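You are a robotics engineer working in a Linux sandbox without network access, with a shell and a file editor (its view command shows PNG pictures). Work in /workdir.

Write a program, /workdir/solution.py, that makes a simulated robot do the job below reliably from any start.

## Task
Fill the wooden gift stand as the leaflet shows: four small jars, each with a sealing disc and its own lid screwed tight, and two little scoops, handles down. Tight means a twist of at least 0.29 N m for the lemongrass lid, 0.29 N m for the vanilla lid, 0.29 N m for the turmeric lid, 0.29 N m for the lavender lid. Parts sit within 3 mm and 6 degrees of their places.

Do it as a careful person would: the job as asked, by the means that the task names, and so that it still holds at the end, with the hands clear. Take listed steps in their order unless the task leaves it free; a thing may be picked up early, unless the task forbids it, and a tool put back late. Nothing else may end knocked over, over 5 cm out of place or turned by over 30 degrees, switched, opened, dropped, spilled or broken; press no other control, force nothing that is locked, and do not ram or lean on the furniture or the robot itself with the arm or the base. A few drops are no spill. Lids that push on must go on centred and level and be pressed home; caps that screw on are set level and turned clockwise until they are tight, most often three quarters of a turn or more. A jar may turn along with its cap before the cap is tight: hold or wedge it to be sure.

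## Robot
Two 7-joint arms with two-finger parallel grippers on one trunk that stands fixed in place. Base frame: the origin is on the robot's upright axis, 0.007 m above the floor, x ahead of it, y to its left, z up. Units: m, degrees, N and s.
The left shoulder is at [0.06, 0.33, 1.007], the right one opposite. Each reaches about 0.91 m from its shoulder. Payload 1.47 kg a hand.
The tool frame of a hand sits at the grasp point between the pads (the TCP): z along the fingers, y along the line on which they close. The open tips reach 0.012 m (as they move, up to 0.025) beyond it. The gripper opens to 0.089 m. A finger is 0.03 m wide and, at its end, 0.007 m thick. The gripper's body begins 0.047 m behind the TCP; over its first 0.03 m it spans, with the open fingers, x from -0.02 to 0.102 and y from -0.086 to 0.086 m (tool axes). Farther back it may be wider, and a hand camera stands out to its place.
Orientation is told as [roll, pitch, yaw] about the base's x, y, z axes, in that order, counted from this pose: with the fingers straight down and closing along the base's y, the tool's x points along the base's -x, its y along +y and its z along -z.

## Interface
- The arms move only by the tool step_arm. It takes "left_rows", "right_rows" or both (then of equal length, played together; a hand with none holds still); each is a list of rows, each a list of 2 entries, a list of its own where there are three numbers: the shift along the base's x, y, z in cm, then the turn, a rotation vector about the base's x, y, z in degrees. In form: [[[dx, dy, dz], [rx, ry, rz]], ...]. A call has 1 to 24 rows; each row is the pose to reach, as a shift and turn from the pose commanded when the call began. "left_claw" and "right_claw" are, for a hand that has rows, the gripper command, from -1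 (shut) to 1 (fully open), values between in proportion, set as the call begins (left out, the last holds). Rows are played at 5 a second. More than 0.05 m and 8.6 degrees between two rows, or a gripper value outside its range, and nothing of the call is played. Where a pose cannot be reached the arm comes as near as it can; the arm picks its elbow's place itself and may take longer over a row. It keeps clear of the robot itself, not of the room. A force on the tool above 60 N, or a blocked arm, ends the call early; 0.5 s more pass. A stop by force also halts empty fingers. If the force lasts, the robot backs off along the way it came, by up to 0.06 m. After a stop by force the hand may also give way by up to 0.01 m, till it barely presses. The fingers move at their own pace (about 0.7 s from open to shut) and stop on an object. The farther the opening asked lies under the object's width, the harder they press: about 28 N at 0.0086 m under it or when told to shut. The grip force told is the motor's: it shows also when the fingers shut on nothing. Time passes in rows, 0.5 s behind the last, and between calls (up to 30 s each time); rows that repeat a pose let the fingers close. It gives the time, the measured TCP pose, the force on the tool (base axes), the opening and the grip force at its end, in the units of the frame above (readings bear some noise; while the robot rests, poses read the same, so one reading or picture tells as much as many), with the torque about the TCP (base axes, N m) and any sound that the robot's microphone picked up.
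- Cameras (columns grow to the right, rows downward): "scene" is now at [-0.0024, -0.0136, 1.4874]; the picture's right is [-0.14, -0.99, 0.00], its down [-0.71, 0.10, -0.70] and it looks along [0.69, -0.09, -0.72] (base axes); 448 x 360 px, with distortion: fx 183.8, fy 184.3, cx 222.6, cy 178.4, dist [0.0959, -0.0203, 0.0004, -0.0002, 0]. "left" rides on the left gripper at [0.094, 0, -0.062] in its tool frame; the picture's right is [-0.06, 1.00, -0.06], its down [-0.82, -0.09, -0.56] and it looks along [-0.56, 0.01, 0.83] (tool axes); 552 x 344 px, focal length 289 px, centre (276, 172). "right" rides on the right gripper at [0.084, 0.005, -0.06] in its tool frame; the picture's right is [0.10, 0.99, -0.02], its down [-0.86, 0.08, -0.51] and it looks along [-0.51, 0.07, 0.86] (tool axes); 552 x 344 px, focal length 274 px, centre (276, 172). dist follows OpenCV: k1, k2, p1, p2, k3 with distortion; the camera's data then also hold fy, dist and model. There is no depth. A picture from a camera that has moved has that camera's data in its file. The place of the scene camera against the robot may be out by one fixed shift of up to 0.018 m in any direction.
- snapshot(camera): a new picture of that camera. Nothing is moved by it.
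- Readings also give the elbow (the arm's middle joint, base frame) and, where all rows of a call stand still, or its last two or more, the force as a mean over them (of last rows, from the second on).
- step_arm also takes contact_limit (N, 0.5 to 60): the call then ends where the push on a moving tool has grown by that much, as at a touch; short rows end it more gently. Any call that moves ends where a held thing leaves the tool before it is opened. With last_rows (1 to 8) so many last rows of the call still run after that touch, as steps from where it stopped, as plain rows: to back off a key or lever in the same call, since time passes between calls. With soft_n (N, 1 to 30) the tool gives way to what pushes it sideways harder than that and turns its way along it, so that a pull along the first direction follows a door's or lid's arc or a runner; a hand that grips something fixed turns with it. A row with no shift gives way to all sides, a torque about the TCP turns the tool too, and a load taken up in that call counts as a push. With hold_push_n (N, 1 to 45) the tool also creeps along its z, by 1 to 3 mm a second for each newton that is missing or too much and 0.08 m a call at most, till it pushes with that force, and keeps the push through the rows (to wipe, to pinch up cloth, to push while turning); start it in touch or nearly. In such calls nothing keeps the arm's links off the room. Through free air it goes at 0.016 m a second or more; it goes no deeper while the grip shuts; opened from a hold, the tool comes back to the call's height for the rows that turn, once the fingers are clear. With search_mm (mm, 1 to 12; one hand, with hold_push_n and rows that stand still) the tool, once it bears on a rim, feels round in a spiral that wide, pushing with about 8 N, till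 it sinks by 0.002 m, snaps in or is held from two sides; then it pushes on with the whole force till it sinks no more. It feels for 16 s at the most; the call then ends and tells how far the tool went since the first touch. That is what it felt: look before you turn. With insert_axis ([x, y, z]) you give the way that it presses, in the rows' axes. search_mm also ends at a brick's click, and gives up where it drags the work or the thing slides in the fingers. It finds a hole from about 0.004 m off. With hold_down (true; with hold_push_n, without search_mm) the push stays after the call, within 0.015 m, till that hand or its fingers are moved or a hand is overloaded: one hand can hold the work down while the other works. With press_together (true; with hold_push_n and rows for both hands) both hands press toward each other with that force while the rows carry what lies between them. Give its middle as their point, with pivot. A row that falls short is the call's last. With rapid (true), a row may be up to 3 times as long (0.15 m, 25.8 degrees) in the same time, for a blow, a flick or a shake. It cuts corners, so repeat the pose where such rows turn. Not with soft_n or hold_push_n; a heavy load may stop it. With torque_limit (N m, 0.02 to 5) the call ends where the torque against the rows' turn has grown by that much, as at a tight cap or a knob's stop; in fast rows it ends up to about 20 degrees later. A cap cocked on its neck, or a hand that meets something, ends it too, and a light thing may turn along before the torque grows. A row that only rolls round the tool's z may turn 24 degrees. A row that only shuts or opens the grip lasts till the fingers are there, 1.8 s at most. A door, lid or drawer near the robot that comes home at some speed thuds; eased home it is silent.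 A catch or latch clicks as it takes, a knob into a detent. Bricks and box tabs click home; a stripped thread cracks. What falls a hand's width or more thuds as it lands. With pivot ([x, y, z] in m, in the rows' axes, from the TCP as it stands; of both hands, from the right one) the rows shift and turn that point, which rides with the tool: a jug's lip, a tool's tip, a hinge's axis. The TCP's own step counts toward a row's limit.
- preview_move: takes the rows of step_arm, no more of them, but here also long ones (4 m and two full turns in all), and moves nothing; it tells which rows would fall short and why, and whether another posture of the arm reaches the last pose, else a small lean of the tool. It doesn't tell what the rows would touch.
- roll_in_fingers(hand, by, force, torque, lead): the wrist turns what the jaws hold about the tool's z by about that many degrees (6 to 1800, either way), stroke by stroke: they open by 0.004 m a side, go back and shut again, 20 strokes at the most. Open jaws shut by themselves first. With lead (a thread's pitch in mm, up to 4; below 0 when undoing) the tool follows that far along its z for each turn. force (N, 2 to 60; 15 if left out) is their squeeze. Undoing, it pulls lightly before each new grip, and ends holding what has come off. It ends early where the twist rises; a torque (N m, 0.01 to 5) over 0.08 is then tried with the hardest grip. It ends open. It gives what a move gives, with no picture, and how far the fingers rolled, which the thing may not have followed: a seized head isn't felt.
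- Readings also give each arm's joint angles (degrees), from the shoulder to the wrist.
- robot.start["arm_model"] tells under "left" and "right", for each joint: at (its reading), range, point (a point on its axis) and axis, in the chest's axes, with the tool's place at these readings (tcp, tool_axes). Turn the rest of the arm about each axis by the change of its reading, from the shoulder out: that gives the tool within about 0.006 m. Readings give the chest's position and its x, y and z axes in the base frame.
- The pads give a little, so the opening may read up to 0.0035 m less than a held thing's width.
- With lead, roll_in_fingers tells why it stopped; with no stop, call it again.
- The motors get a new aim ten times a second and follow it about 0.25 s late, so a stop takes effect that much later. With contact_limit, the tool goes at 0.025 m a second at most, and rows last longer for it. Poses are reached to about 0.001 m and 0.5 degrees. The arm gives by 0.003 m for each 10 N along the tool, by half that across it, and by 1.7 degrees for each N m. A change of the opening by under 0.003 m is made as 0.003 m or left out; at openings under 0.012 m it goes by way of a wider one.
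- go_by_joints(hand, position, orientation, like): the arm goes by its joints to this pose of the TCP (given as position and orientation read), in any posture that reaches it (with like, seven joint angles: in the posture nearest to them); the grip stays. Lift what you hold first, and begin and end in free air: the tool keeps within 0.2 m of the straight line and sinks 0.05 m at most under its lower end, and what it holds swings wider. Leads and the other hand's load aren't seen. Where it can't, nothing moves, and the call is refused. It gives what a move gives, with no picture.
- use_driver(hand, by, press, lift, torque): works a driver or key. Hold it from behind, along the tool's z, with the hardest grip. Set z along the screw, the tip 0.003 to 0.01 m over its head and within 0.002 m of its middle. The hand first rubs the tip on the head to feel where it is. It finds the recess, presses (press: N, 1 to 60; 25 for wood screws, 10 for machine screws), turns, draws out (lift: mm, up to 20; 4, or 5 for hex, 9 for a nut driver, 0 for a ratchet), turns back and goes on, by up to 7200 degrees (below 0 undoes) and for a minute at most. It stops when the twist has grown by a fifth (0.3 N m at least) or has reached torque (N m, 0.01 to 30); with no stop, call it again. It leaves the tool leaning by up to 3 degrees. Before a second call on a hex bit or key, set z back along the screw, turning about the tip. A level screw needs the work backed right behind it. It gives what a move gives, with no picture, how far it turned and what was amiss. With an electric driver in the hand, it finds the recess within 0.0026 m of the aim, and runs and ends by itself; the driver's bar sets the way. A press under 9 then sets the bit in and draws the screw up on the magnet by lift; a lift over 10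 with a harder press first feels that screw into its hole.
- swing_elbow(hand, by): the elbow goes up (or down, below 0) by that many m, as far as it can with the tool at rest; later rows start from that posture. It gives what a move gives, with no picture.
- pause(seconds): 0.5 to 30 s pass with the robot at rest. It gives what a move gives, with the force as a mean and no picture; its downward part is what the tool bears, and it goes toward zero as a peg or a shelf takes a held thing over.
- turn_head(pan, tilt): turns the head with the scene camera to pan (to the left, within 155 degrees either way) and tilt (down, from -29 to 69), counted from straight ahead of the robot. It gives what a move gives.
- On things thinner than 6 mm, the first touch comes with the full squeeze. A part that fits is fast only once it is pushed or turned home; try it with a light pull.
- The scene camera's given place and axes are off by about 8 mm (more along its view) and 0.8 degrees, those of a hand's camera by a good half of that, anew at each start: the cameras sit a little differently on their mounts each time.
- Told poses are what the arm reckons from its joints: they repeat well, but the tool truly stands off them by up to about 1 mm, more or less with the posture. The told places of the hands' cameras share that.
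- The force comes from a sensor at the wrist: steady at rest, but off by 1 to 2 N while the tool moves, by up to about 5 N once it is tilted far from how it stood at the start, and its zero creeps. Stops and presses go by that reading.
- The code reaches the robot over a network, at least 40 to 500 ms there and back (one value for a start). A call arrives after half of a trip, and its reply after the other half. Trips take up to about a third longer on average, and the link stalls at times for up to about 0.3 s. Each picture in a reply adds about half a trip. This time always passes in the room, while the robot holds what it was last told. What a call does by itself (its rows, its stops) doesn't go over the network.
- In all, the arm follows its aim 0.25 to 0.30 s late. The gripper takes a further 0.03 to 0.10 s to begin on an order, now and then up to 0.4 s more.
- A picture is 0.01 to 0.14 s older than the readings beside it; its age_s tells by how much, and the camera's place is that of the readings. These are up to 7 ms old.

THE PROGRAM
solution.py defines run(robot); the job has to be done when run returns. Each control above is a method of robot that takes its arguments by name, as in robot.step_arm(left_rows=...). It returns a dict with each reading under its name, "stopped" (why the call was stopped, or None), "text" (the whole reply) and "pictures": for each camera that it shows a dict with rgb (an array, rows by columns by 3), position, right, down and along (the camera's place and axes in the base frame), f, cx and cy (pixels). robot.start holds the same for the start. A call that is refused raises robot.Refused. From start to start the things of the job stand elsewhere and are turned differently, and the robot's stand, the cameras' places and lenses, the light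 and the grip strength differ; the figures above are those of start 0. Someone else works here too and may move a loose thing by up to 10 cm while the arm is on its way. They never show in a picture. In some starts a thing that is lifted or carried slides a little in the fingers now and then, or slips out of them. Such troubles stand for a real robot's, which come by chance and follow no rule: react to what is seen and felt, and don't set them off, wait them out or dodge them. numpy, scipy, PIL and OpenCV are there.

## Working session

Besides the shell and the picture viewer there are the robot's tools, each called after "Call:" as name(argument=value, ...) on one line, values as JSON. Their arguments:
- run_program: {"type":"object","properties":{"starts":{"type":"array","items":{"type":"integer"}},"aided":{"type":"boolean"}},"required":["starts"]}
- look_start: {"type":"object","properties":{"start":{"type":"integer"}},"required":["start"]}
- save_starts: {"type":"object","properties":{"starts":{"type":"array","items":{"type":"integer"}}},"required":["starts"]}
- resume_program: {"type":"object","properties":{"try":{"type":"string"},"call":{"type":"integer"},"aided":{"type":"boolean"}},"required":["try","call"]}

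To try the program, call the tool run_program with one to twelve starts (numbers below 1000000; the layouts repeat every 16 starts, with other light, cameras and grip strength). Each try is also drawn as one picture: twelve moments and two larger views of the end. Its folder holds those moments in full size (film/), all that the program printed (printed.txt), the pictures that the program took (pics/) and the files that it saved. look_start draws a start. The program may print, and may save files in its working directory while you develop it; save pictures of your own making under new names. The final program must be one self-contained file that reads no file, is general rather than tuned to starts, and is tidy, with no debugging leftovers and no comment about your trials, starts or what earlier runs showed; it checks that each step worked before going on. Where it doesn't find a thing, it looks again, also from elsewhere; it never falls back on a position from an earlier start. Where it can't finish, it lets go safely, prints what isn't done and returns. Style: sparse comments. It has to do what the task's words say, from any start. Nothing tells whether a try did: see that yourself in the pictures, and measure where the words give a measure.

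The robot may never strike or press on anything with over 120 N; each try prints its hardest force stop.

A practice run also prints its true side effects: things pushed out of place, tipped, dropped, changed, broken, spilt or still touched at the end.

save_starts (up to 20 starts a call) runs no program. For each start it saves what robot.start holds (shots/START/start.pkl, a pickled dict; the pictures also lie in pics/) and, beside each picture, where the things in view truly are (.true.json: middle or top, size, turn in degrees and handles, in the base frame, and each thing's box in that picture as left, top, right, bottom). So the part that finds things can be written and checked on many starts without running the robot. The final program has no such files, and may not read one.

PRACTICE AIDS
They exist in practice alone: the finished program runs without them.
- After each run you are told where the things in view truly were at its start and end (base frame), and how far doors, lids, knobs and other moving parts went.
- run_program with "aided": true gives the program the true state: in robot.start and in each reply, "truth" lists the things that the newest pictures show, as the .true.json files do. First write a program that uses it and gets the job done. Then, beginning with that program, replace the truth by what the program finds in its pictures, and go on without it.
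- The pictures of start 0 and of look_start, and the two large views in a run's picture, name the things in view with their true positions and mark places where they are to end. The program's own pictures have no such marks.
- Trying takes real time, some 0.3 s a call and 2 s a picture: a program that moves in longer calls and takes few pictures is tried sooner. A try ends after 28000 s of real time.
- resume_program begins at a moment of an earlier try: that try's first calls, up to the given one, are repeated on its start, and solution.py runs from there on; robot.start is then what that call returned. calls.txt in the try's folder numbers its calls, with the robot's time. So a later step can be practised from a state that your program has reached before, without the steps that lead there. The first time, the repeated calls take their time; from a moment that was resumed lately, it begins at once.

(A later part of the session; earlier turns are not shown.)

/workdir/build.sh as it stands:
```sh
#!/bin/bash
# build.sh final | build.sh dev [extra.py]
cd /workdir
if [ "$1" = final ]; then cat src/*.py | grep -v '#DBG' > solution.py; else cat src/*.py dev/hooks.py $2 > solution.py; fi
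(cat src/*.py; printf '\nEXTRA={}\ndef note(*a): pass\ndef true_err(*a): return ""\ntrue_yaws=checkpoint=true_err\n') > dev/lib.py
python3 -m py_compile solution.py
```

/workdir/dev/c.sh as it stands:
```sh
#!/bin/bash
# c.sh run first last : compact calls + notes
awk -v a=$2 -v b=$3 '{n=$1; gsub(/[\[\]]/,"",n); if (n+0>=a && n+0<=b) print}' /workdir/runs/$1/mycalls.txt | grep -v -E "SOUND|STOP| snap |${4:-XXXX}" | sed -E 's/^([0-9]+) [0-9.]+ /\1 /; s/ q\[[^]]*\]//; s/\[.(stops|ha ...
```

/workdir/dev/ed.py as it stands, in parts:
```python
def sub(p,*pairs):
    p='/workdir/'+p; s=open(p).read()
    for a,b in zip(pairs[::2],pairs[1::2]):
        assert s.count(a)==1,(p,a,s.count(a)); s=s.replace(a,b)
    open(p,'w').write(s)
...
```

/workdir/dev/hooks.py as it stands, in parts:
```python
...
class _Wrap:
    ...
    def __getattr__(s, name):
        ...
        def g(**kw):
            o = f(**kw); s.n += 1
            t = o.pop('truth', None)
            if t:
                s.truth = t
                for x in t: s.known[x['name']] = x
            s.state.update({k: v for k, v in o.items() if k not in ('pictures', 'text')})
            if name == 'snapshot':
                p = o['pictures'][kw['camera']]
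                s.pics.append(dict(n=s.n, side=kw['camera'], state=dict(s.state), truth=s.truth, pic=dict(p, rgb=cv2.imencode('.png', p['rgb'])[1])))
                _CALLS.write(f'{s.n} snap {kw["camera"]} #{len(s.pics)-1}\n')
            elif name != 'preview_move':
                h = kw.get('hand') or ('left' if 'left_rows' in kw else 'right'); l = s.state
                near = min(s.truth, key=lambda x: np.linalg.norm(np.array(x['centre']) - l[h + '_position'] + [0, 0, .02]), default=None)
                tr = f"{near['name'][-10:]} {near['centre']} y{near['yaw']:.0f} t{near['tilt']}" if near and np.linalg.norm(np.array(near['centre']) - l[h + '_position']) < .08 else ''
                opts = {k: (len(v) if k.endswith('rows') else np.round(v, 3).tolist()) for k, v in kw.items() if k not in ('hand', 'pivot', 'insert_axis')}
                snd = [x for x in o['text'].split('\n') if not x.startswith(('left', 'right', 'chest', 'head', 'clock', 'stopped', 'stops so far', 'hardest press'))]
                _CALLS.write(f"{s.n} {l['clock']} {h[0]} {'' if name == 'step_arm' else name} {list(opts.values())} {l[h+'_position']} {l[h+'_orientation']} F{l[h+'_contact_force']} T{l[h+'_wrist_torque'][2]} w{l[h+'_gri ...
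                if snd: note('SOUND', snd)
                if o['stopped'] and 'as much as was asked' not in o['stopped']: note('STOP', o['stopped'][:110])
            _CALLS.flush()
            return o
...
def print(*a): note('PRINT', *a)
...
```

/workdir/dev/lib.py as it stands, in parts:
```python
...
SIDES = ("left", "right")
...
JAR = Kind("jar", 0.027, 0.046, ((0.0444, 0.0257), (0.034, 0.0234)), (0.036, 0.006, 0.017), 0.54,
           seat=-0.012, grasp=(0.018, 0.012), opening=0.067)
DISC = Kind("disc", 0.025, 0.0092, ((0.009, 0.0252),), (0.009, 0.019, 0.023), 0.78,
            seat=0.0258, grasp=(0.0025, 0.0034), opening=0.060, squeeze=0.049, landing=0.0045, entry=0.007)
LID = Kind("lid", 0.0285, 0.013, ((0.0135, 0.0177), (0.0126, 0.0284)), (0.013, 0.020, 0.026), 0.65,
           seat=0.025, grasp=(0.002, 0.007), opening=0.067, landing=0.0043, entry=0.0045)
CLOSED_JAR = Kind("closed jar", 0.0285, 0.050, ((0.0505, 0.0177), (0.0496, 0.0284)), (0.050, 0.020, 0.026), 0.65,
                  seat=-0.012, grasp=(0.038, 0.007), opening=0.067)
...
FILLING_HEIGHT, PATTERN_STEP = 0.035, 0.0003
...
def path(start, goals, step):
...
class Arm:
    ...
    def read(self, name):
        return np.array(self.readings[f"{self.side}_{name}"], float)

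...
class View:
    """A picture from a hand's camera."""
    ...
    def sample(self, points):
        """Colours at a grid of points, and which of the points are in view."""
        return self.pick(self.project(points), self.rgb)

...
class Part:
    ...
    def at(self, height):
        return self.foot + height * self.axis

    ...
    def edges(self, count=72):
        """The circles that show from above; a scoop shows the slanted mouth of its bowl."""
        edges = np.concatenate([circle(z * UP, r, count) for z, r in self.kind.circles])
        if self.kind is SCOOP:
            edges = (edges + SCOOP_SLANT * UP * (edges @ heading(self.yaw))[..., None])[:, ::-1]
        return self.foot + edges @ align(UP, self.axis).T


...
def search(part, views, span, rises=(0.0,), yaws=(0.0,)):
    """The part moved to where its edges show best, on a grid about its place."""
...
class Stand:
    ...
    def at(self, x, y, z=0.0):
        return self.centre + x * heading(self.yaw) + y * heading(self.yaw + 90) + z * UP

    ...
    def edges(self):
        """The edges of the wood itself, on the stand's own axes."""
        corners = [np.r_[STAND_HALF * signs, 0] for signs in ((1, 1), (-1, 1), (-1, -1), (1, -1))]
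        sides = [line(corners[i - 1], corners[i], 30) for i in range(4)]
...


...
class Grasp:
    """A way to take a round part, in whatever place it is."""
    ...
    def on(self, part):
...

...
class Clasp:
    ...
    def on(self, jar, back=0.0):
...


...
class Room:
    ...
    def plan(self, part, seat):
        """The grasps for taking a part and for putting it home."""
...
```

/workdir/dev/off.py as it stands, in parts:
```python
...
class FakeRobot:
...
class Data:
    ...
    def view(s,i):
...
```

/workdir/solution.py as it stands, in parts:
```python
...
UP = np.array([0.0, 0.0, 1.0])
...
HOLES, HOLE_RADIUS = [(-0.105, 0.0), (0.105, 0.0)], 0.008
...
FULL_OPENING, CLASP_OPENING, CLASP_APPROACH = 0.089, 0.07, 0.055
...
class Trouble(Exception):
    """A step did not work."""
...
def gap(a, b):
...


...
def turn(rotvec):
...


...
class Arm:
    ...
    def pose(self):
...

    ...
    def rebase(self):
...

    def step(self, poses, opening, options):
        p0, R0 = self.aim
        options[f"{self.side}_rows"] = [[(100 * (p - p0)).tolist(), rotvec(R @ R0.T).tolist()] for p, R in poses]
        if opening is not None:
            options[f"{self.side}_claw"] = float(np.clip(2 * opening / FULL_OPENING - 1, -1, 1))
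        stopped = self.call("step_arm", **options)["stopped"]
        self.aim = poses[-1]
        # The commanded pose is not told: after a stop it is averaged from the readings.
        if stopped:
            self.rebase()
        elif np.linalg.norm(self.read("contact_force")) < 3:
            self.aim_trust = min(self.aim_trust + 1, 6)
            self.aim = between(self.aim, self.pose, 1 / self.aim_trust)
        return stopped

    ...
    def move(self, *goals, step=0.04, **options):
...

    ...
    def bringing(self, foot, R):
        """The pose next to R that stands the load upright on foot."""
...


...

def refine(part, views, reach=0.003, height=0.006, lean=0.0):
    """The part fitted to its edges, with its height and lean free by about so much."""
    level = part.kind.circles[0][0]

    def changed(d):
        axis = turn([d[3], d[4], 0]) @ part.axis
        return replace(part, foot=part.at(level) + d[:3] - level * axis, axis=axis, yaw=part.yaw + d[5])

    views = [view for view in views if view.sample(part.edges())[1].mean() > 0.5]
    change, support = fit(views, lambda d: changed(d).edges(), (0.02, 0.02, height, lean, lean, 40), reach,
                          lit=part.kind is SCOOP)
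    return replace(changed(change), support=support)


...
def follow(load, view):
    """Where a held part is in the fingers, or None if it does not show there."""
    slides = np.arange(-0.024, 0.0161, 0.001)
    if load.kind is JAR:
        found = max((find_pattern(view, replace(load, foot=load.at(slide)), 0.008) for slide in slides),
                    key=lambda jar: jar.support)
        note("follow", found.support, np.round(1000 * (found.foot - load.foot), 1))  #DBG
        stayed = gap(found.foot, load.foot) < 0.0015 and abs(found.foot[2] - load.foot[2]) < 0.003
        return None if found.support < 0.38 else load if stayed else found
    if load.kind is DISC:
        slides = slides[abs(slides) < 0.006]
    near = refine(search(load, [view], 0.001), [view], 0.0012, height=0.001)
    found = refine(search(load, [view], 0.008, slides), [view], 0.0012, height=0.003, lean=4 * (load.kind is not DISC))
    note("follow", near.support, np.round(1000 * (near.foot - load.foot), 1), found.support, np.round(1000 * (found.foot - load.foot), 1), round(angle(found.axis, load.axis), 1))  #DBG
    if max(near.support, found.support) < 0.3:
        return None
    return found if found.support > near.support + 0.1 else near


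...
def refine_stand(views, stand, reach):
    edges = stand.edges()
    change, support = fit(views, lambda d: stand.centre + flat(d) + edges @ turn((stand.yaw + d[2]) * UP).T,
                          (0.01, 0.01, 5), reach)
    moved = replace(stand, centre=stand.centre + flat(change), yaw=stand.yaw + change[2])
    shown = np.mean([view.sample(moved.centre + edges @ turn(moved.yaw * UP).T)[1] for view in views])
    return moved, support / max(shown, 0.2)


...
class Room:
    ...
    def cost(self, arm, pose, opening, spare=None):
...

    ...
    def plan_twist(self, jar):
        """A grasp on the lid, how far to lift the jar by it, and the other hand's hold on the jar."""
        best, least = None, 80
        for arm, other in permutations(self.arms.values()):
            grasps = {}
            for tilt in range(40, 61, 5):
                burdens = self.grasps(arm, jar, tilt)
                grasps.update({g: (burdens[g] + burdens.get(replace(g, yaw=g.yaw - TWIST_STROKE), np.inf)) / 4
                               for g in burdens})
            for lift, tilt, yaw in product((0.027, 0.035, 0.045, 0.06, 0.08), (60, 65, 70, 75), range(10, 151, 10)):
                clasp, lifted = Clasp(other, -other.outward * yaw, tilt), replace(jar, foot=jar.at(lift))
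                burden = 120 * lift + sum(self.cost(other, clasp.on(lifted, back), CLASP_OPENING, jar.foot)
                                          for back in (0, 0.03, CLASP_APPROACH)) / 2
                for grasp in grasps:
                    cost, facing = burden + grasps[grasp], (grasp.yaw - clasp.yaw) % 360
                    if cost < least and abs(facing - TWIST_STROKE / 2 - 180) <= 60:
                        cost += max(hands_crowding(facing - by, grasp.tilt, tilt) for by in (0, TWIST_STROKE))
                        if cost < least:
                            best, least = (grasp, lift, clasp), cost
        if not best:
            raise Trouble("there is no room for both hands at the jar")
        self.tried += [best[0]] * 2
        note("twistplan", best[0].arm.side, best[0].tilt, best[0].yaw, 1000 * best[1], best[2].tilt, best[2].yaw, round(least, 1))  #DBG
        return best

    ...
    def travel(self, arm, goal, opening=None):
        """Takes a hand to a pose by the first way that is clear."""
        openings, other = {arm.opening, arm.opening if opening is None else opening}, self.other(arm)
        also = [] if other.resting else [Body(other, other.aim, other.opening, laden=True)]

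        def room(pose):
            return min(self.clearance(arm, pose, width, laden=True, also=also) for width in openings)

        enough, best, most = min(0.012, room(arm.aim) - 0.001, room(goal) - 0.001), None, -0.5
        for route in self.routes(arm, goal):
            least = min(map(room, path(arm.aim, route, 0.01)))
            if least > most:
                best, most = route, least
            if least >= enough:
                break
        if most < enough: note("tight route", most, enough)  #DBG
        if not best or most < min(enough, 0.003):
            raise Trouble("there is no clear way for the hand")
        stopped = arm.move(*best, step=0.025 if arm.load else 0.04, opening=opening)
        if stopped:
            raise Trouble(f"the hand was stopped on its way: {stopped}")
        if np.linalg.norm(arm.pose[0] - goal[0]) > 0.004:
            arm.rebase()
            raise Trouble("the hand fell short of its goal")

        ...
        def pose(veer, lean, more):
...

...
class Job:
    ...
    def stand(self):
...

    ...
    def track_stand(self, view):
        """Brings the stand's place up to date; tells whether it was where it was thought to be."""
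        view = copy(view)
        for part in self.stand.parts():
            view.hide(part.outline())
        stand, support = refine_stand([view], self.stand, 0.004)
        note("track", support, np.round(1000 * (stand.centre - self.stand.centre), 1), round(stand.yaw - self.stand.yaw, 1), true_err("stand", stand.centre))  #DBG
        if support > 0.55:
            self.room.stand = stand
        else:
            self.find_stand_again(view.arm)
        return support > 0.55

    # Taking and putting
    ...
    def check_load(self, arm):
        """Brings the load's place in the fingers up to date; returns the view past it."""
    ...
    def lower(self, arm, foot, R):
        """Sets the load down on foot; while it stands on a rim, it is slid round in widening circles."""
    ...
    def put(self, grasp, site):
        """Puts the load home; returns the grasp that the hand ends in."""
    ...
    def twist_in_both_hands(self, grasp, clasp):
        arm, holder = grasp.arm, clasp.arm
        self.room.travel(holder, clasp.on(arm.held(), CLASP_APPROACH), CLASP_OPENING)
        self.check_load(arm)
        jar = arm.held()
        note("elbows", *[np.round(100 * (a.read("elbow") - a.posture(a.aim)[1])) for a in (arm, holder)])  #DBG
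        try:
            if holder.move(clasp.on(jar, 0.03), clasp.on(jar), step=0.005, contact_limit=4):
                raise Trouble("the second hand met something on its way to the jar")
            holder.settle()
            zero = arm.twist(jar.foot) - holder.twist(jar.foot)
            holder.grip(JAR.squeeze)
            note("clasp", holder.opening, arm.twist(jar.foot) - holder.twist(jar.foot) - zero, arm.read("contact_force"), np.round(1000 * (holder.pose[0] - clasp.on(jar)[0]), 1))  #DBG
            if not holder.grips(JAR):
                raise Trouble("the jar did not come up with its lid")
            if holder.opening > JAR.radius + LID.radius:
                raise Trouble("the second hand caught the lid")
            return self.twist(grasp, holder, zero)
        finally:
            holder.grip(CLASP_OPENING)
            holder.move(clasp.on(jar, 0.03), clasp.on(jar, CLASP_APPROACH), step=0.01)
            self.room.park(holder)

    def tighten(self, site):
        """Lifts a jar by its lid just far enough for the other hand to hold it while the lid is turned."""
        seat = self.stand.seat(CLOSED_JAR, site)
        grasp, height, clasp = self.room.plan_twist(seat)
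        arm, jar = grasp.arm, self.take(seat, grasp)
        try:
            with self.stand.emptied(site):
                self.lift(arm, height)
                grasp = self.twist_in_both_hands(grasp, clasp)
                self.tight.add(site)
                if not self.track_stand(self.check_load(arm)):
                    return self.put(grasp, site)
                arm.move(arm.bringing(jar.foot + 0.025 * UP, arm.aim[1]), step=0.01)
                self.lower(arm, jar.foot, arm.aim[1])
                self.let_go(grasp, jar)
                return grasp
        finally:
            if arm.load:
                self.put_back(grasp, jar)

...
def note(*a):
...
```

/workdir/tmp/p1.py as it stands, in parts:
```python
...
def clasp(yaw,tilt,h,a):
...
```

```bash
cd /workdir/dev && cat pic.py off.py && python3 pic.py ../tmp/a.png 100 023_start16:157:full 023_start16:190:full 023_start18:157:full; grep -n "snap" ../runs/023_start18/mycalls.txt | sed -n 38,50p
```

```text
# pic.py out half run:call[:name] ...  crops about the nearest true thing
from off import *
out,half=sys.argv[1],float(sys.argv[2]); ims=[]; C={}
for a in sys.argv[3:]:
    run,n,*nm=a.split(':'); D=C.get(run) or C.setdefault(run,Data('/workdir/runs/'+run)); i=min(range(len(D.d['pics'])),key=lambda i:abs(D.d['pics'][i]['n']-int(n))); v=D.view(i)
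    c=v.tool[0]+v.tool[1]@[0,0,0.025]
    if nm and nm[0]=='full': im=cv2.resize(img(v),(513,320))
    else:
        if nm:
            g=v.place+0.15*v.axes[:,2]; c=np.array(min([x for x in v.truth if x['name'].endswith(nm[0])],key=lambda x:np.linalg.norm(x['centre']-(c+g)/2))['centre'])
        im,_=crop(v,c,half,320)
    im=np.ascontiguousarray(im[::-1,::-1]); cv2.putText(im,f'{run[-7:]}:{v.n}',(3,12),0,0.45,(0,255,255)); ims.append(im)
tile(ims,min(len(ims),4 if ims[0].shape[1]<400 else 3),out)
import pickle,sys,glob,importlib,numpy as np,cv2
sys.path.insert(0,'/workdir/dev')
from lib import *
import lib
np.set_printoptions(precision=4,suppress=True,linewidth=200)
class FakeRobot:
    def __init__(s,start): s.start=start
class Data:
        s.path=path; d=s.d=pickle.load(open(path+'/data.pkl','rb')); s.extra=d['extra'] or {}; s.tags=s.extra.get('tags')
        if 'stand' in s.extra: s.stand=Stand(*s.extra['stand'])
        s.truth=d['pics'][0]['truth']; s.known=d['known']
    def view(s,i):
        p=s.d['pics'][i]; a=Arm(FakeRobot(dict(s.d['start'],pictures={p['side']:p['pic']})),dict(p['state']),p['side']); a.camera_fix=s.extra.get(p['side'],np.zeros(6))
        v=View(a,dict(p['pic'],rgb=cv2.imdecode(p['pic']['rgb'],1))); v.i=i; v.n=p['n']; v.truth=p['truth']; return v
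    def views(s,pref): return [s.view(i) for i,t in enumerate(s.tags) if t.startswith(pref)]
    def things(s,key): return [x for x in s.truth if key(x['name'])]
def foot(x): return np.array([*x['centre'][:2],x['foot_top_z'][0]])
def img(v): return np.ascontiguousarray(np.clip(v.rgb,0,255).astype(np.uint8)[...,::-1])
def tile(ims,cols,out,sc=1):
    ims=[cv2.resize(i,None,fx=sc,fy=sc,interpolation=cv2.INTER_CUBIC if sc>1 else cv2.INTER_AREA) for i in ims]
    H=max(i.shape[0] for i in ims);W=max(i.shape[1] for i in ims)
    ims=[np.pad(i,((0,H-i.shape[0]),(0,W-i.shape[1]),(0,0))) for i in ims]
    while len(ims)%cols: ims.append(ims[0]*0)
    cv2.imwrite(out,np.vstack([np.hstack(ims[i:i+cols]) for i in range(0,len(ims),cols)]))
def crop(v,point,half,size,im=None):
    c=v.project(point); r=half*v.focal/np.linalg.norm(point-v.place); k=size/2/r
    M=np.array([[k,0,size/2-k*c[0]],[0,k,size/2-k*c[1]]])
    out=cv2.warpAffine(img(v) if im is None else im,M,(size,size),flags=cv2.INTER_CUBIC)
    return out,(lambda P: (v.project(P)@M[:,:2].T+M[:,2]))
def draw(im,pts,col,closed=True): cv2.polylines(im,[np.round(pts*16).astype(np.int32)],closed,col,1,cv2.LINE_AA,4)
RUNS=['runs/011_start4']+[f'runs/012_start{s}' for s in (0,2,3,5,6,7,9,10,11,12,13,14)]
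140:97 snap left #37
149:103 snap left #38
151:105 snap left #39
159:108 snap left #40
161:110 snap left #41
167:115 snap left #42
171:117 snap left #43
176:119 snap left #44
185:125 snap left #45
187:127 snap left #46
195:130 snap left #47
197:132 snap left #48
203:137 snap left #49
```

View /workdir/tmp/a.png

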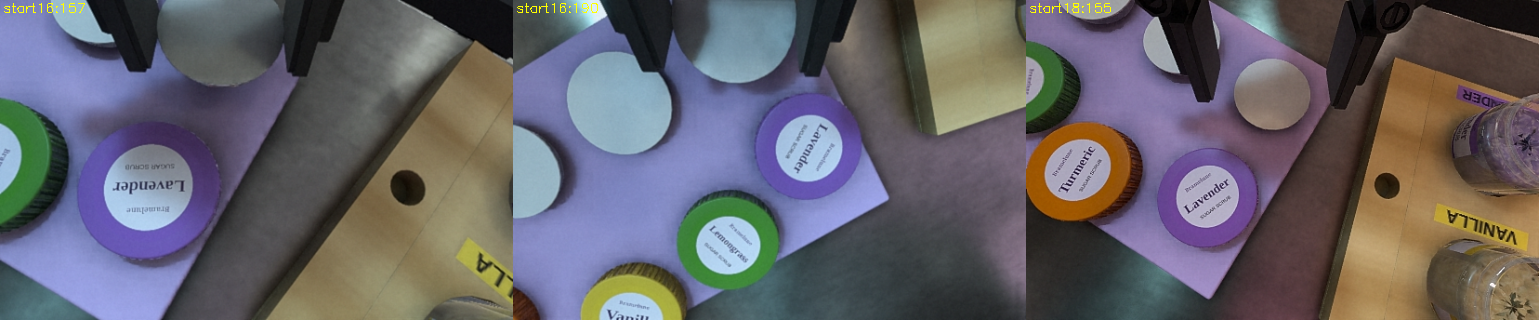

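```bash
cd /workdir && cat > tmp/cam.py <<'E'
import sys,glob,pickle
sys.path.insert(0,'dev')
from off import *
rows=[]
def shares(a,pic):
    out=[]
    for kind,tilts in ((DISC,(15,30,50)),(LID,(15,50)),(CLOSED_JAR,(40,60)),(JAR,(15,50))):
        for tilt in tilts:
            part=Part(kind,np.zeros(3)); p,R=Grasp(a,0,tilt).on(part)
            p0,R0=a.pose
            a.readings[a.side+'_grip_width']=2*kind.radius
            v=View(a,pic)
            pts=part.edges()[:,0] if kind is not JAR else part.at(FILLING_HEIGHT)+np.array(list(product(np.linspace(-.013,.013,9),np.linspace(-.013,.013,9),[0])))
            w=p0+((pts-p)@R)@R0.T
            out.append(v.sample(w[None])[1].mean())
    return out
for f in sorted(glob.glob('shots/*/start.pkl'),key=lambda s:int(s.split('/')[1])):
    st=pickle.load(open(f,'rb'))
    for side in SIDES:
        a=Arm(FakeRobot(st),dict(st),side); pic=st['pictures'][side]
        rows.append([int(f.split('/')[1]),side=='right',*1000*a.eye,np.degrees(np.arctan2(-a.gaze[0],a.gaze[2])),np.degrees(np.arcsin(a.gaze[1])),pic['f'],*pic['rgb'].shape[:2],*shares(a,pic)])
r=np.array(rows,float); np.set_printoptions(precision=2)
print(len(r)); print(r.min(0)); print(r.max(0)); print(r[np.argsort(r[:,10])[:6]])
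E
python3 tmp/cam.py
```

```text
48
[  0.     0.    83.    -6.3  -65.8   26.38  -4.04 236.7  344.   552.     0.53   0.49   0.46   0.75   0.56   0.56   0.53   1.     0.88]
[777777.        1.       94.9       7.76    -58.1      35.41      3.93    299.      344.      552.        0.74      0.78      0.76      0.87      0.88      0.88      0.88      1.        1.  ]
[[ 22.     0.    92.19   7.76 -62.8   27.14   2.74 294.2  344.   552.     0.53   0.49   0.46   0.75   0.56   0.56   0.53   1.     0.88]
 [ 16.     1.    87.    -6.3  -59.44  28.15  -3.96 289.8  344.   552.     0.6    0.51   0.49   0.78   0.59   0.6    0.57   1.     0.89]
 [  0.     0.    93.4    0.9  -63.    34.13   0.66 289.4  344.   552.     0.72   0.75   0.76   0.85   0.84   0.88   0.8    1.     1.  ]
 [  0.     1.    83.8    4.6  -58.1   30.44   3.91 274.4  344.   552.     0.72   0.76   0.74   0.86   0.77   0.78   0.76   1.     1.  ]
 [  2.     0.    93.4    5.3  -64.6   35.41   2.88 287.8  344.   552.     0.72   0.76   0.75   0.86   0.88   0.88   0.88   1.     1.  ]
 [  2.     1.    92.2    4.5  -64.7   31.29  -2.25 269.5  344.   552.     0.72   0.75   0.76   0.85   0.83   0.88   0.79   1.     1.  ]]
```

```bash
cd /workdir && cat dev/ed.py; dev/c.sh 023_start21 122 128; echo; dev/c.sh 023_start23 434 451; echo; dev/c.sh 023_start24 338 349; echo; dev/c.sh 023_start28 400 414; echo; dev/c.sh 023_start29 342 345
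```

```text
def sub(p,*pairs):
    p='/workdir/'+p; s=open(p).read()
    for a,b in zip(pairs[::2],pairs[1::2]):
        assert s.count(a)==1,(p,a,s.count(a)); s=s.replace(a,b)
    open(p,'w').write(s)
def cut(p,a,b,new):
    p='/workdir/'+p; s=open(p).read(); i=s.index(a); j=s.index(b,i) if b else len(s); open(p,'w').write(s[:i]+new+s[j:])
A,B,C,D,E=('src/'+n+'.py' for n in ('a_core','b_vision','c_things','d_room','e_job'))
122 l [3 .506] [.5368 -.0435 1.0085] [-.1 20.1 140.0] F[-.1 .0 .1] T0.01 w0.0667/.0 
[123] track .9668 [ .2 -0. 0. ] -.0000 ERR [-.9 -.4 -0. ] t0 gift
[123] examine .8076 .7639 .6764 .5174 11
[123] inspect jar .7639 [-.3 -.9 -.2] .0000 ERR [ .1 -.4 -.2] t0 lave
[123] == vanilla jar
[123] plan jar vanilla left 20 10 -40 .0000 1.3000 clear 13.1000
124 l [15] [.3597 .4109 1.217] [-.1 4.9 179.8] F[-.1 .0 .4] T0.0 w0.0667/.0 
125 l [12 .506] [.6119 .1702 1.0083] [.0 19.6 -170.3] F[-.2 -.2 .5] T0.06 w0.0667/.1 oden scoop [.601 .209 .941] y-125 t0 
127 l [7] [.6702 .1757 .9936] [.0 19.7 -170.3] F[-.1 -.2 .8] T0.06 w0.0667/.1 
[128] take jar .5764 .4826 .0000 ERR [ 31.9 -94.6 -0. ] t0 vani
[128] TROUBLE vanilla jar the jar does not lie still
[128] PRINT vanilla jar: the jar does not lie still
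[128] == vanilla jar

434 r [4 7] [.5587 -.1228 .9735] [.1 40.0 -50.1] F[-2.0 .2 .0] T-.11 w0.0665/.0 rmeric lid [.556 -.12 .953] y-110 t0 
435 r [2 -1.0] [.5588 -.1229 .9737] [.1 40.0 -50.1] F[-1.9 .3 -.1] T-.1 w0.0568/28.0 rmeric lid [.556 -.12 .953] y-110 t0 
436 r [11] [.5585 -.1224 1.0184] [.1 40.0 -50.1] F[-1.5 .1 -1.5] T-.08 w0.0568/27.8 rmeric lid [.556 -.119 .998] y-110 t0 
[437] follow .8125 [-.3 0. .1] .8056 [-.2 -.4 -.1] .5000
[437] load closed jar ERR [ .1 -.4 -.3] t0 turm
438 l [16 .573] [.4843 -.1066 .9779] [.8 75.0 170.7] F[.4 -3.3 -1.3] T0.46 w0.0699/.2 rmeric jar [.556 -.119 .977] y-118 t0 
[439] follow .8125 [-.2 -.1 0. ] .8125 [-.2 0. .1] .2000
[439] load closed jar ERR [ .2 .6 -.4] t0 turm
[439] elbows [-0. 0. 0.] [-19. -16. -19.]
440 l [4 14] [.4957 -.1094 .9723] [.7 75.0 170.6] F[.2 -3.3 -1.0] T0.47 w0.0699/.1 rmeric jar [.556 -.119 .977] y-118 t0 
441 l [4] [.4958 -.1092 .9724] [.8 75.0 170.6] F[.1 -3.3 -1.1] T0.47 w0.0699/.1 rmeric jar [.556 -.119 .977] y-118 t0 
442 l [2 -1.0] [.4957 -.1092 .9724] [.7 75.0 170.6] F[.2 -3.3 -1.2] T0.47 w0.0/15.9 rmeric jar [.556 -.119 .977] y-118 t0 
[442] clasp .0000 -.0092 [-1.4 .2 -1.6] [-42.6 7.1 6.6]
443 l [2 .573] [.4958 -.1093 .9724] [.7 75.0 170.6] F[.1 -3.3 -1.1] T0.47 w0.0699/.1 rmeric jar [.556 -.119 .977] y-118 t0 
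444 l [8] [.4424 -.0994 .9838] [.8 75.0 170.7] F[.4 -3.4 -1.2] T0.48 w0.0699/.0 
445 l [16] [.3181 .4172 1.2226] [.3 5.1 -179.9] F[.0 .0 -.2] T0.0 w0.0699/.0 
446 l [10 5] [.3178 .4172 1.3734] [.3 5.2 -179.9] F[.0 -.3 -.2] T0.01 w0.0699/.0 
447 l go_by_joints [[.36 .41 1.217] [.0 5.0 180.0] [0 0 0 90 0 90 0]] [.36 .4103 1.2173] [-.1 4.9 180.0] F[.1 -.4 -.1] T0.02 w0.0699/.1 
448 r [7] [.5586 -.1234 1.003] [.1 40.0 -50.1] F[-1.6 .4 -1.2] T-.07 w0.0568/28.2 rmeric lid [.556 -.12 .982] y-110 t0 
449 r [3 24] [.5589 -.1226 .9734] [.1 40.0 -50.1] F[-1.5 .4 .0] T-.1 w0.0568/27.7 rmeric lid [.557 -.12 .953] y-110 t0 row 18  TOUCH
450 r [2 .506] [.5588 -.1228 .9734] [.1 40.0 -49.6] F[-1.8 .2 -.4] T-.11 w0.0667/.0 rmeric lid [.556 -.12 .953] y-110 t0 
451 r [5] [.5587 -.123 1.0032] [.1 40.0 -49.6] F[-1.6 .1 .0] T-.1 w0.0667/.1 rmeric lid [.556 -.12 .953] y-110 t0 
[451] TROUBLE tightening the turmeric lid the jar did not come up with its lid
[451] PRINT tightening the turmeric lid: the jar did not come up with its lid
[451] == tightening the turmeric lid

338 r [10] [.5891 .1152 .9636] [.1 20.1 -150.0] F[-.8 .0 .2] T-.02 w0.0676/.1 ngrass lid [.591 .116 .942] y-69 t0 
339 r [2 -1.0] [.5891 .1153 .9638] [.1 20.1 -150.0] F[-.3 .1 -.2] T-.02 w0.0564/27.6 ngrass lid [.59 .116 .942] y-69 t0 
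340 r [13] [.5905 .117 .9636] [.0 20.5 160.4] F[-3.0 -2.8 15.1] T0.09 w0.0564/28.2 ngrass lid [.592 .117 .942] y-119 t0 
[340] stroke 0 [-3. -2.8 15.1] .0949 ERR [-1.1 -1.3 .7] t0 lemo jar136 lid-119
341 r [4] [.5898 .1171 .9639] [.1 20.2 160.2] F[.1 -.2 1.7] T0.01 w0.0564/27.5 ngrass lid [.591 .117 .942] y-119 t0 
342 r [2 .506] [.5893 .1168 .9633] [-.2 20.1 160.1] F[-.4 -.1 -.3] T0.0 w0.0665/.1 ngrass lid [.591 .116 .942] y-119 t0 
343 r [5] [.5896 .1164 .9922] [-.2 20.0 160.1] F[-.7 .1 -.5] T0.0 w0.0665/.0 ngrass lid [.591 .116 .942] y-119 t0 
344 r [2 .506] [.5898 .1157 .9929] [-.2 20.1 160.1] F[-.5 .0 -.4] T0.0 w0.0665/.0 ngrass lid [.591 .116 .942] y-119 t0 
346 r [3 .506] [.5312 .1394 1.0089] [-.1 19.8 159.8] F[-.6 .1 -.2] T-.01 w0.0665/.0 rmeric lid [.506 .109 .942] y-135 t0 
[347] track .5101 [.5 .6 0. ] .2000 ERR [ .5 -1. .7] t0 gift
348 r [6] [.4541 .0712 1.1421] [-.2 27.9 179.7] F[-.5 .1 -.2] T-.02 w0.0665/.1 
[349] spot_stand .9270
[349] refound 1.0000 ERR [-.4 -.2 .7] t0 gift
[349] TROUBLE lemongrass lid the stand has moved
[349] PRINT lemongrass lid: the stand has moved
[349] == lemongrass lid

400 r [19] [.6179 .0429 1.1476] [-.1 32.2 -179.9] F[-.9 .2 .2] T0.02 w0.0568/27.8 anilla lid [.622 .043 1.127] y141 t7 
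[401] spot_stand .7923
[401] refound .9446 ERR [ .4 .2 -0. ] t0 gift
402 r [19] [.7028 -.0396 1.0087] [.1 25.2 -120.2] F[-.9 .3 .1] T-.01 w0.0568/28.7 anilla lid [.703 -.039 .988] y-159 t0 
[403] follow .7569 [ .4 .2 -.1] .7847 [ .3 0. -.3] .6000
[403] load lid ERR [ .4 .4 -.7] t0 vani
[403] track .4000 [.1 .5 0. ] -.1000 ERR [ .5 .7 -0. ] t0 gift
404 r [19] [.6185 .0437 1.147] [-.1 32.1 179.7] F[-.8 .4 .0] T0.0 w0.0568/28.1 anilla lid [.622 .044 1.126] y141 t7 
[405] spot_stand .7921
[405] refound .9628 ERR [ .3 -.2 -0. ] t0 gift
406 r [19] [.7026 -.0397 1.0081] [-.1 25.0 -120.1] F[-.7 .4 .1] T0.0 w0.0568/27.5 anilla lid [.703 -.039 .987] y-159 t0 
[407] follow .7708 [-.1 -.5 .2] .8056 [-.1 -.7 0. ] .7000
[407] load lid ERR [-.2 -.2 -1.1] t0 vani
[407] track .4000 [-.2 .4 0. ] .0000 ERR [ .1 .3 -0. ] t0 gift
408 r [19] [.6184 .0439 1.147] [-.1 32.1 -179.8] F[-.7 .4 .2] T0.0 w0.0568/27.7 anilla lid [.622 .044 1.126] y141 t7 
[409] spot_stand .7963
[409] refound .9362 ERR [ .5 0. -0. ] t0 gift
410 r [24] [.7291 -.2852 .9844] [.0 25.1 -179.9] F[-.9 .4 .4] T0.0 w0.0568/27.7 anilla lid [.73 -.285 .963] y142 t0 
411 r [2] [.7292 -.2851 .9605] [.0 25.1 -179.9] F[-.9 .4 .2] T0.0 w0.0568/28.4 anilla lid [.73 -.285 .939] y142 t0 
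412 r [3 24] [.7296 -.2858 .9302] [.0 25.1 -179.9] F[-.6 .7 .7] T-.01 w0.0568/27.5 anilla lid [.73 -.286 .909] y142 t0 row 18  TOUCH
413 r [2 .506] [.7296 -.2858 .9302] [.0 25.1 -179.9] F[-.9 .5 .1] T0.0 w0.0672/.0 anilla lid [.73 -.286 .909] y142 t0 
414 r [5] [.7297 -.2858 .9589] [.0 25.1 -179.9] F[-1.1 .4 .1] T-.01 w0.0672/.1 anilla lid [.73 -.286 .909] y142 t0 
[414] TROUBLE vanilla lid the stand does not stay in place
[414] PRINT vanilla lid: the stand does not stay in place
[414] == vanilla lid

342 r [13] [.3595 -.4101 1.2162] [.0 5.2 179.7] F[.2 -.6 -.2] T0.0 w0.0669/.1 
343 r go_by_joints [[.36 -.41 1.217] [.0 5.0 180.0] [0 0 0 90 0 90 0]] [.3594 -.4105 1.2167] [-.2 4.9 180.0] F[.3 -.7 -.1] T0.01 w0.0669/.0 
344 r [9 .506] [.541 -.4073 .9731] [.0 20.0 169.9] F[-.1 -.8 .5] T0.05 w0.0669/.1 
[345] near .3611 ERR [16.5 52. .1] t0 lave
[345] TROUBLE lavender lid the lid is no longer where it was
[345] PRINT lavender lid: the lid is no longer where it was
[345] == lavender lid
```

```bash
cd /workdir; grep -E "^(42[0-9]|43[0-9]|44[0-7]) [0-9.]+ l " runs/023_start23/mycalls.txt | sed -E 's/F\[.*q\[/q[/' | cut -c1-150; grep twistplan runs/023_start23/log.txt; grep -h elbows runs/02[0-3]_*/log.txt | awk '{print $0}' | sed -E 's/[][]/ /g' | awk '{m=0; for(i=3;i<=NF;i++){v=$i<0?-$i:$i; if(v>m)m=v}; print m}' | sort -n | uniq -c | tr '\n' ';'
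```

```text
438 786.9 l  [16, 0.573] [0.4843, -0.1066, 0.9779] [0.8, 75.0, 170.7] q[-52, -71, 105, 124, 66, -8, 15] rmeric jar [0.556, -0.119, 0.977] y-118 t0  
440 789.4 l  [4, 14] [0.4957, -0.1094, 0.9723] [0.7, 75.0, 170.6] q[-54, -69, 102, 128, 32, -11, 45] rmeric jar [0.556, -0.119, 0.977] y-118 t0  
441 790.9 l  [4] [0.4958, -0.1092, 0.9724] [0.8, 75.0, 170.6] q[-54, -69, 102, 128, 32, -11, 45] rmeric jar [0.556, -0.119, 0.977] y-118 t0  
442 792.5 l  [2, -1.0] [0.4957, -0.1092, 0.9724] [0.7, 75.0, 170.6] q[-54, -69, 102, 128, 32, -11, 45] rmeric jar [0.556, -0.119, 0.977] y-118 t0  
443 794.2 l  [2, 0.573] [0.4958, -0.1093, 0.9724] [0.7, 75.0, 170.6] q[-54, -69, 102, 128, 32, -11, 45] rmeric jar [0.556, -0.119, 0.977] y-118 t0  
444 797.8 l  [8] [0.4424, -0.0994, 0.9838] [0.8, 75.0, 170.7] q[-42, -65, 85, 133, -55, -4, 123]   
445 801.8 l  [16] [0.3181, 0.4172, 1.2226] [0.3, 5.1, -179.9] q[34, -43, -25, 105, -19, 109, 7]   
446 808.6 l  [10, 5] [0.3178, 0.4172, 1.3734] [0.3, 5.2, -179.9] q[37, -13, -37, 50, -10, 134, -7]   
447 810.5 l go_by_joints [[0.36, 0.41, 1.217], [0.0, 5.0, 180.0], [0, 0, 0, 90, 0, 90, 0]] [0.36, 0.4103, 1.2173] [-0.1, 4.9, 180.0] q[-12, -29, -2, 1
[426] twistplan right 40 130 45.0000 75 -10 8.5000
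[471] twistplan left 45 -100 60.0000 65 70 9.4000
[509] twistplan left 45 -60 60.0000 65 110 10.5000
[547] twistplan left 45 -80 27.0000 65 90 5.1000
[587] twistplan left 45 -70 27.0000 65 100 5.7000
      4 0;      6 1;      9 1.;      1 2;     20 2.;     10 3.;      1 4;      8 4.;      1 5;      3 5.;      1 6.;      1 8.;      1 15.;      2 16;      1 17;      1 18;      2 19;      1 20;      1 21;      1 26;
```

```bash
cd /workdir && cat > tmp/el.py <<'E'
import glob,re
for f in sorted(glob.glob('runs/02[0-3]_*/mycalls.txt')):
    L=open(f).read().split('\n')
    for i,l in enumerate(L):
        if 'twistplan' in l: plan=l
        if '] elbows' in l:
            v=[float(x) for x in re.findall(r'-?\d+\.?',l.split('elbows')[1])]
            if max(map(abs,v))>7:
                q=[re.search(r'q\[[^]]*\]',x).group(0) for x in L[i+1:i+2]]
                print(f[5:-12],plan[5:],v,q)
E
python3 tmp/el.py; python3 - <<'E'
import pickle
s=pickle.load(open('/workdir/shots/0/start.pkl','rb'))
print(s['arm_model']['left']['range'])
E
grep -h twistplan runs/02[0-3]_*/log.txt | awk '{print $3,$8}' | sort | uniq -c | tr '\n' ';'
```

```text
020_start0  twistplan right 40 130 45.0000 75 -10 9.3000 [-1.0, 5.0, -1.0, -12.0, -17.0, -10.0] ['q[-67, -47, 121, 136, 50, -35, 15]']
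020_start0 ] twistplan left 40 -80 35.0000 70 80 6.1000 [2.0, 3.0, -0.0, -2.0, -26.0, -16.0] ['q[99, -65, -90, 142, 10, 21, -92]']
020_start0 ] twistplan left 45 -80 27.0000 65 90 5.3000 [4.0, 5.0, -1.0, -2.0, -16.0, -7.0] ['q[121, -49, -109, 111, 26, 48, -106]']
020_start15  twistplan right 40 130 45.0000 75 -10 8.7000 [-0.0, -0.0, -0.0, -19.0, -17.0, -17.0] ['q[-56, -66, 98, 138, 7, -20, 64]']
020_start6  twistplan left 40 -100 45.0000 75 10 9.0000 [-0.0, -0.0, 0.0, -16.0, 16.0, -16.0] ['q[-73, -67, 106, 117, 16, -15, 54]']
020_start9  twistplan left 45 -60 60.0000 65 110 9.7000 [0.0, 1.0, 0.0, 3.0, -21.0, -11.0] ['q[140, -67, -97, 110, -9, 29, -75]']
023_start18  twistplan right 40 130 45.0000 75 -10 8.4000 [-0.0, 0.0, 0.0, -20.0, -15.0, -18.0] ['q[-63, -77, 86, 114, -78, -15, 153]']
023_start20  twistplan left 40 -70 35.0000 70 90 6.0000 [0.0, 0.0, -0.0, -1.0, 8.0, -2.0] ['q[44, 42, -39, 91, 101, 82, -122]']
023_start23  twistplan right 40 130 45.0000 75 -10 8.5000 [-0.0, 0.0, 0.0, -19.0, -16.0, -19.0] ['q[-54, -69, 102, 128, 32, -11, 45]']
023_start28  twistplan right 40 70 80.0000 75 -70 11.7000 [1.0, -1.0, 0.0, 0.0, 15.0, -6.0] ['q[137, -55, -112, 96, 42, 30, -107]']
023_start29  twistplan right 40 130 45.0000 75 -10 8.9000 [0.0, -0.0, -0.0, -18.0, -17.0, -15.0] ['q[-56, -53, 112, 141, 48, -29, 24]']
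[[-175.0, 175.0], [-116.0, 118.0], [-175.0, 175.0], [-3.0, 181.0], [-175.0, 175.0], [-95.0, 178.0], [-175.0, 175.0]]
      3 left 10;     21 left 100;      7 left 110;      3 left 70;      8 left 80;     24 left 90;      5 right -10;      1 right -60;      3 right -70;
```

```bash
cd /workdir && cp -r src src_v4 && cat > tmp/p.py <<'E'
import sys; sys.path.insert(0,'/workdir/dev')
from ed import *
sub(C,'''def refine(part, views, reach=0.003''','''def shown(part, view):
    return view.sample(part.edges())[1].mean()


def refine(part, views, reach=0.003''',
'''    views = [view for view in views if view.sample(part.edges())[1].mean() > 0.5]
''','''    views = [view for view in views if shown(part, view) > 0.5] or views
''',
'''    if max(near.support, found.support) < 0.3:
        return None
    return found if found.support > near.support + 0.1 else near''','''    whole = shown(load, view)
    if max(near.support, found.support) < 0.4 * whole:
        return None
    return found if min(found.support, whole) > near.support + 0.14 * whole else near''',
'''    shown = np.mean([view.sample(moved.centre + edges @ turn(moved.yaw * UP).T)[1] for view in views])
    return moved, support / max(shown, 0.2)''','''    whole = np.mean([view.sample(moved.centre + edges @ turn(moved.yaw * UP).T)[1] for view in views])
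    return moved, support / max(whole, 0.2)''')
sub(E,'''        view = copy(view)
        for part''','''        view, known = copy(view), self.stand
        for part''',
'''        return support > 0.55
''','''        return support > 0.55 or all(gap(known.at(*site), self.stand.at(*site)) < 0.003 for site in HOLES)
''',
'''                if not self.track_stand(self.check_load(arm)):
                    return self.put(grasp, site)
                arm.move(arm.bringing(jar.foot + 0.025 * UP, arm.aim[1]), step=0.01)
                self.lower(arm, jar.foot, arm.aim[1])
''','''                R = arm.aim[1]
                if not self.track_stand(self.check_load(arm)):
                    return self.put(grasp, site)
                self.room.travel(arm, arm.bringing(jar.foot + 0.027 * UP, R))
                self.lower(arm, jar.foot, R)
''',
'''            if holder.move(clasp.on(jar, 0.03), clasp.on(jar), step=0.005, contact_limit=4):
                raise Trouble("the second hand met something on its way to the jar")
''','''            stopped = holder.move(clasp.on(jar, 0.03), clasp.on(jar), step=0.005, contact_limit=4)
            if stopped or not holder.reached(clasp.on(jar)):
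                raise Trouble("the second hand did not get to the jar")
''')
sub(D,'''        if np.linalg.norm(arm.pose[0] - goal[0]) > 0.004:
            arm.rebase()
            raise''','''        if not arm.reached(goal):
            raise''',
'''                burden = 120 * lift + sum(self.cost(other, clasp.on(lifted, back), CLASP_OPENING, jar.foot)
                                          for back in (0, 0.03, CLASP_APPROACH)) / 2
''','''                burden = 120 * lift + (max(50 - yaw, 0) / 20) ** 2
                burden += sum(self.cost(other, clasp.on(lifted, back), CLASP_OPENING, jar.foot)
                              for back in (0, 0.03, CLASP_APPROACH)) / 2
''')
sub(A,'''    def step(self, poses''','''    def reached(self, goal):
        if np.linalg.norm(self.pose[0] - goal[0]) < 0.004:
            return True
        self.rebase()
        return False

    def step(self, poses''')
E
python3 tmp/p.py && grep -h "\] clasp" runs/02[0-3]_*/log.txt | sed -E 's/.*\[([^]]*)\]$/\1/' | awk '{printf "%.1f ", sqrt($1*$1+$2*$2+$3*$3)}'; echo; ./build.sh final && grep -c "note(" solution.py; wc -l solution.py
```

```text
0.5 0.7 0.5 0.4 0.4 0.3 0.4 0.4 0.6 0.3 0.4 0.4 1.0 0.3 0.4 0.5 0.3 0.4 1.0 0.5 0.2 0.8 0.5 1.0 0.7 0.9 3.5 0.3 0.1 0.5 0.2 0.7 0.6 0.5 0.4 0.1 0.6 0.6 0.5 0.4 0.4 0.6 0.7 0.8 0.5 1.2 43.7 0.5 0.2 0.5 0.3 0.7 0.3 0.2 0.3 0.6 0.4 0.6 0.3 0.4 0.4 0.3 0.7 0.8 0.9 0.5 0.3 0.3 0.5 0.7 0.7 0.5 0.5 0.4 0.4 
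0
1618 solution.py
```

Call:
run_program(starts=[16,22])

```text
start 16: the program ran to its end; ended at 1137 s after 637 calls; force stops 0; side effects: none; picture: runs/024_start16/film.png
truly, at the start (base frame, m): gift stand middle [0.559, -0.079, 0.902], turned -101.0 degrees; small lemongrass jar middle [0.653, 0.252, 0.924], turned 29.0 degrees; sealing disc middle [0.529, -0.284, 0.905], turned -179.0 degrees; small vanilla jar middle [0.597, 0.147, 0.924], turned -115.0 degrees; sealing disc middle [0.529, -0.352, 0.905], turned -179.0 degrees; small turmeric jar middle [0.522, 0.179, 0.924], turned -84.0 degrees; sealing disc middle [0.53, -0.42, 0.905], turned -179.0 degrees; small lavender jar middle [0.53, 0.281, 0.924], turned 40.0 degrees; sealing disc middle [0.531, -0.489, 0.905], turned -179.0 degrees; little wooden scoop middle [0.497, 0.116, 0.936], turned -65.0 degrees; little wooden scoop middle [0.653, 0.08, 0.928], turned -167.0 degrees; lemongrass lid middle [0.622, -0.344, 0.907], turned 14.0 degrees; vanilla lid middle [0.633, -0.416, 0.907], turned 44.0 degrees; turmeric lid middle [0.596, -0.497, 0.907], turned 14.0 degrees; lavender lid middle [0.595, -0.279, 0.907], turned -58.0 degrees; jar leaflet middle [0.583, 0.53, 1.025], turned -92.0 degrees
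truly, at the end (base frame, m): gift stand middle [0.56, -0.078, 0.902], turned -101.0 degrees; small lemongrass jar middle [0.609, -0.044, 0.922], turned -90.0 degrees; small vanilla jar middle [0.594, -0.127, 0.922], turned 169.0 degrees; small turmeric jar middle [0.527, -0.028, 0.922], turned -129.0 degrees; small lavender jar middle [0.51, -0.113, 0.922], turned -146.0 degrees; little wooden scoop middle [0.58, 0.025, 0.932], turned -75.0 degrees; little wooden scoop middle [0.54, -0.181, 0.932], turned 163.0 degrees; lemongrass lid middle [0.609, -0.044, 0.942], turned 47.0 degrees; vanilla lid middle [0.594, -0.127, 0.942], turned 40.0 degrees; turmeric lid middle [0.527, -0.028, 0.942], turned 39.0 degrees; lavender lid middle [0.51, -0.113, 0.942], turned -54.0 degrees; jar leaflet middle [0.583, 0.53, 1.025], turned -92.0 degrees; lid board middle [0.571, -0.386, 0.897], turned -89.0 degrees; jar board middle [0.556, 0.188, 0.901], turned -103.0 degrees
truly, parts that move: tare key slides from 0 (shut) to 2 (open) mm: -0 at the start, -0 to -0 on the way, -0 at the end; power key slides from 0 (shut) to 2 (open) mm: -0 at the start, -0 to -0 on the way, -0 at the end
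The stand is filled.

start 22: the program ran to its end; ended at 1159 s after 653 calls; force stops 0; side effects: none; picture: runs/024_start22/film.png
truly, at the start (base frame, m): gift stand middle [0.653, 0.075, 0.916], turned -82.0 degrees; small lemongrass jar middle [0.591, 0.414, 0.938], turned -33.0 degrees; sealing disc middle [0.577, -0.106, 0.919], turned -173.0 degrees; small vanilla jar middle [0.699, 0.333, 0.938], turned -134.0 degrees; sealing disc middle [0.586, -0.173, 0.919], turned -173.0 degrees; small turmeric jar middle [0.587, 0.316, 0.938], turned 10.0 degrees; sealing disc middle [0.594, -0.24, 0.919], turned -173.0 degrees; small lavender jar middle [0.67, 0.41, 0.938], turned -145.0 degrees; sealing disc middle [0.603, -0.307, 0.919], turned -173.0 degrees; little wooden scoop middle [0.573, 0.245, 0.95], turned -96.0 degrees; little wooden scoop middle [0.589, 0.23, 0.95], turned -177.0 degrees; lemongrass lid middle [0.689, -0.302, 0.921], turned 131.0 degrees; vanilla lid middle [0.644, -0.097, 0.921], turned 10.0 degrees; turmeric lid middle [0.66, -0.239, 0.921], turned -74.0 degrees; lavender lid middle [0.664, -0.163, 0.921], turned -101.0 degrees; lid board middle [0.629, -0.202, 0.911], turned -83.0 degrees
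truly, at the end (base frame, m): gift stand middle [0.654, 0.071, 0.916], turned -83.0 degrees; small lemongrass jar middle [0.691, 0.118, 0.936], turned -133.0 degrees; small vanilla jar middle [0.702, 0.034, 0.936], turned 145.0 degrees; small turmeric jar middle [0.607, 0.108, 0.936], turned -31.0 degrees; small lavender jar middle [0.617, 0.023, 0.936], turned 3.0 degrees; little wooden scoop middle [0.641, 0.176, 0.946], turned -103.0 degrees; little wooden scoop middle [0.668, -0.033, 0.946], turned -167.0 degrees; lemongrass lid middle [0.691, 0.118, 0.956], turned 160.0 degrees; vanilla lid middle [0.702, 0.034, 0.956], turned -27.0 degrees; turmeric lid middle [0.607, 0.108, 0.956], turned -22.0 degrees; lavender lid middle [0.617, 0.023, 0.956], turned -61.0 degrees; jar board middle [0.637, 0.332, 0.915], turned -89.0 degrees; jar leaflet middle [0.626, 0.684, 1.039], turned -88.0 degrees
truly, parts that move: power key slides from 0 (shut) to 2 (open) mm: -0 at the start, -0 to -0 on the way, -0 at the end
lavender jar: the jar does not lie still
The stand is filled.
```

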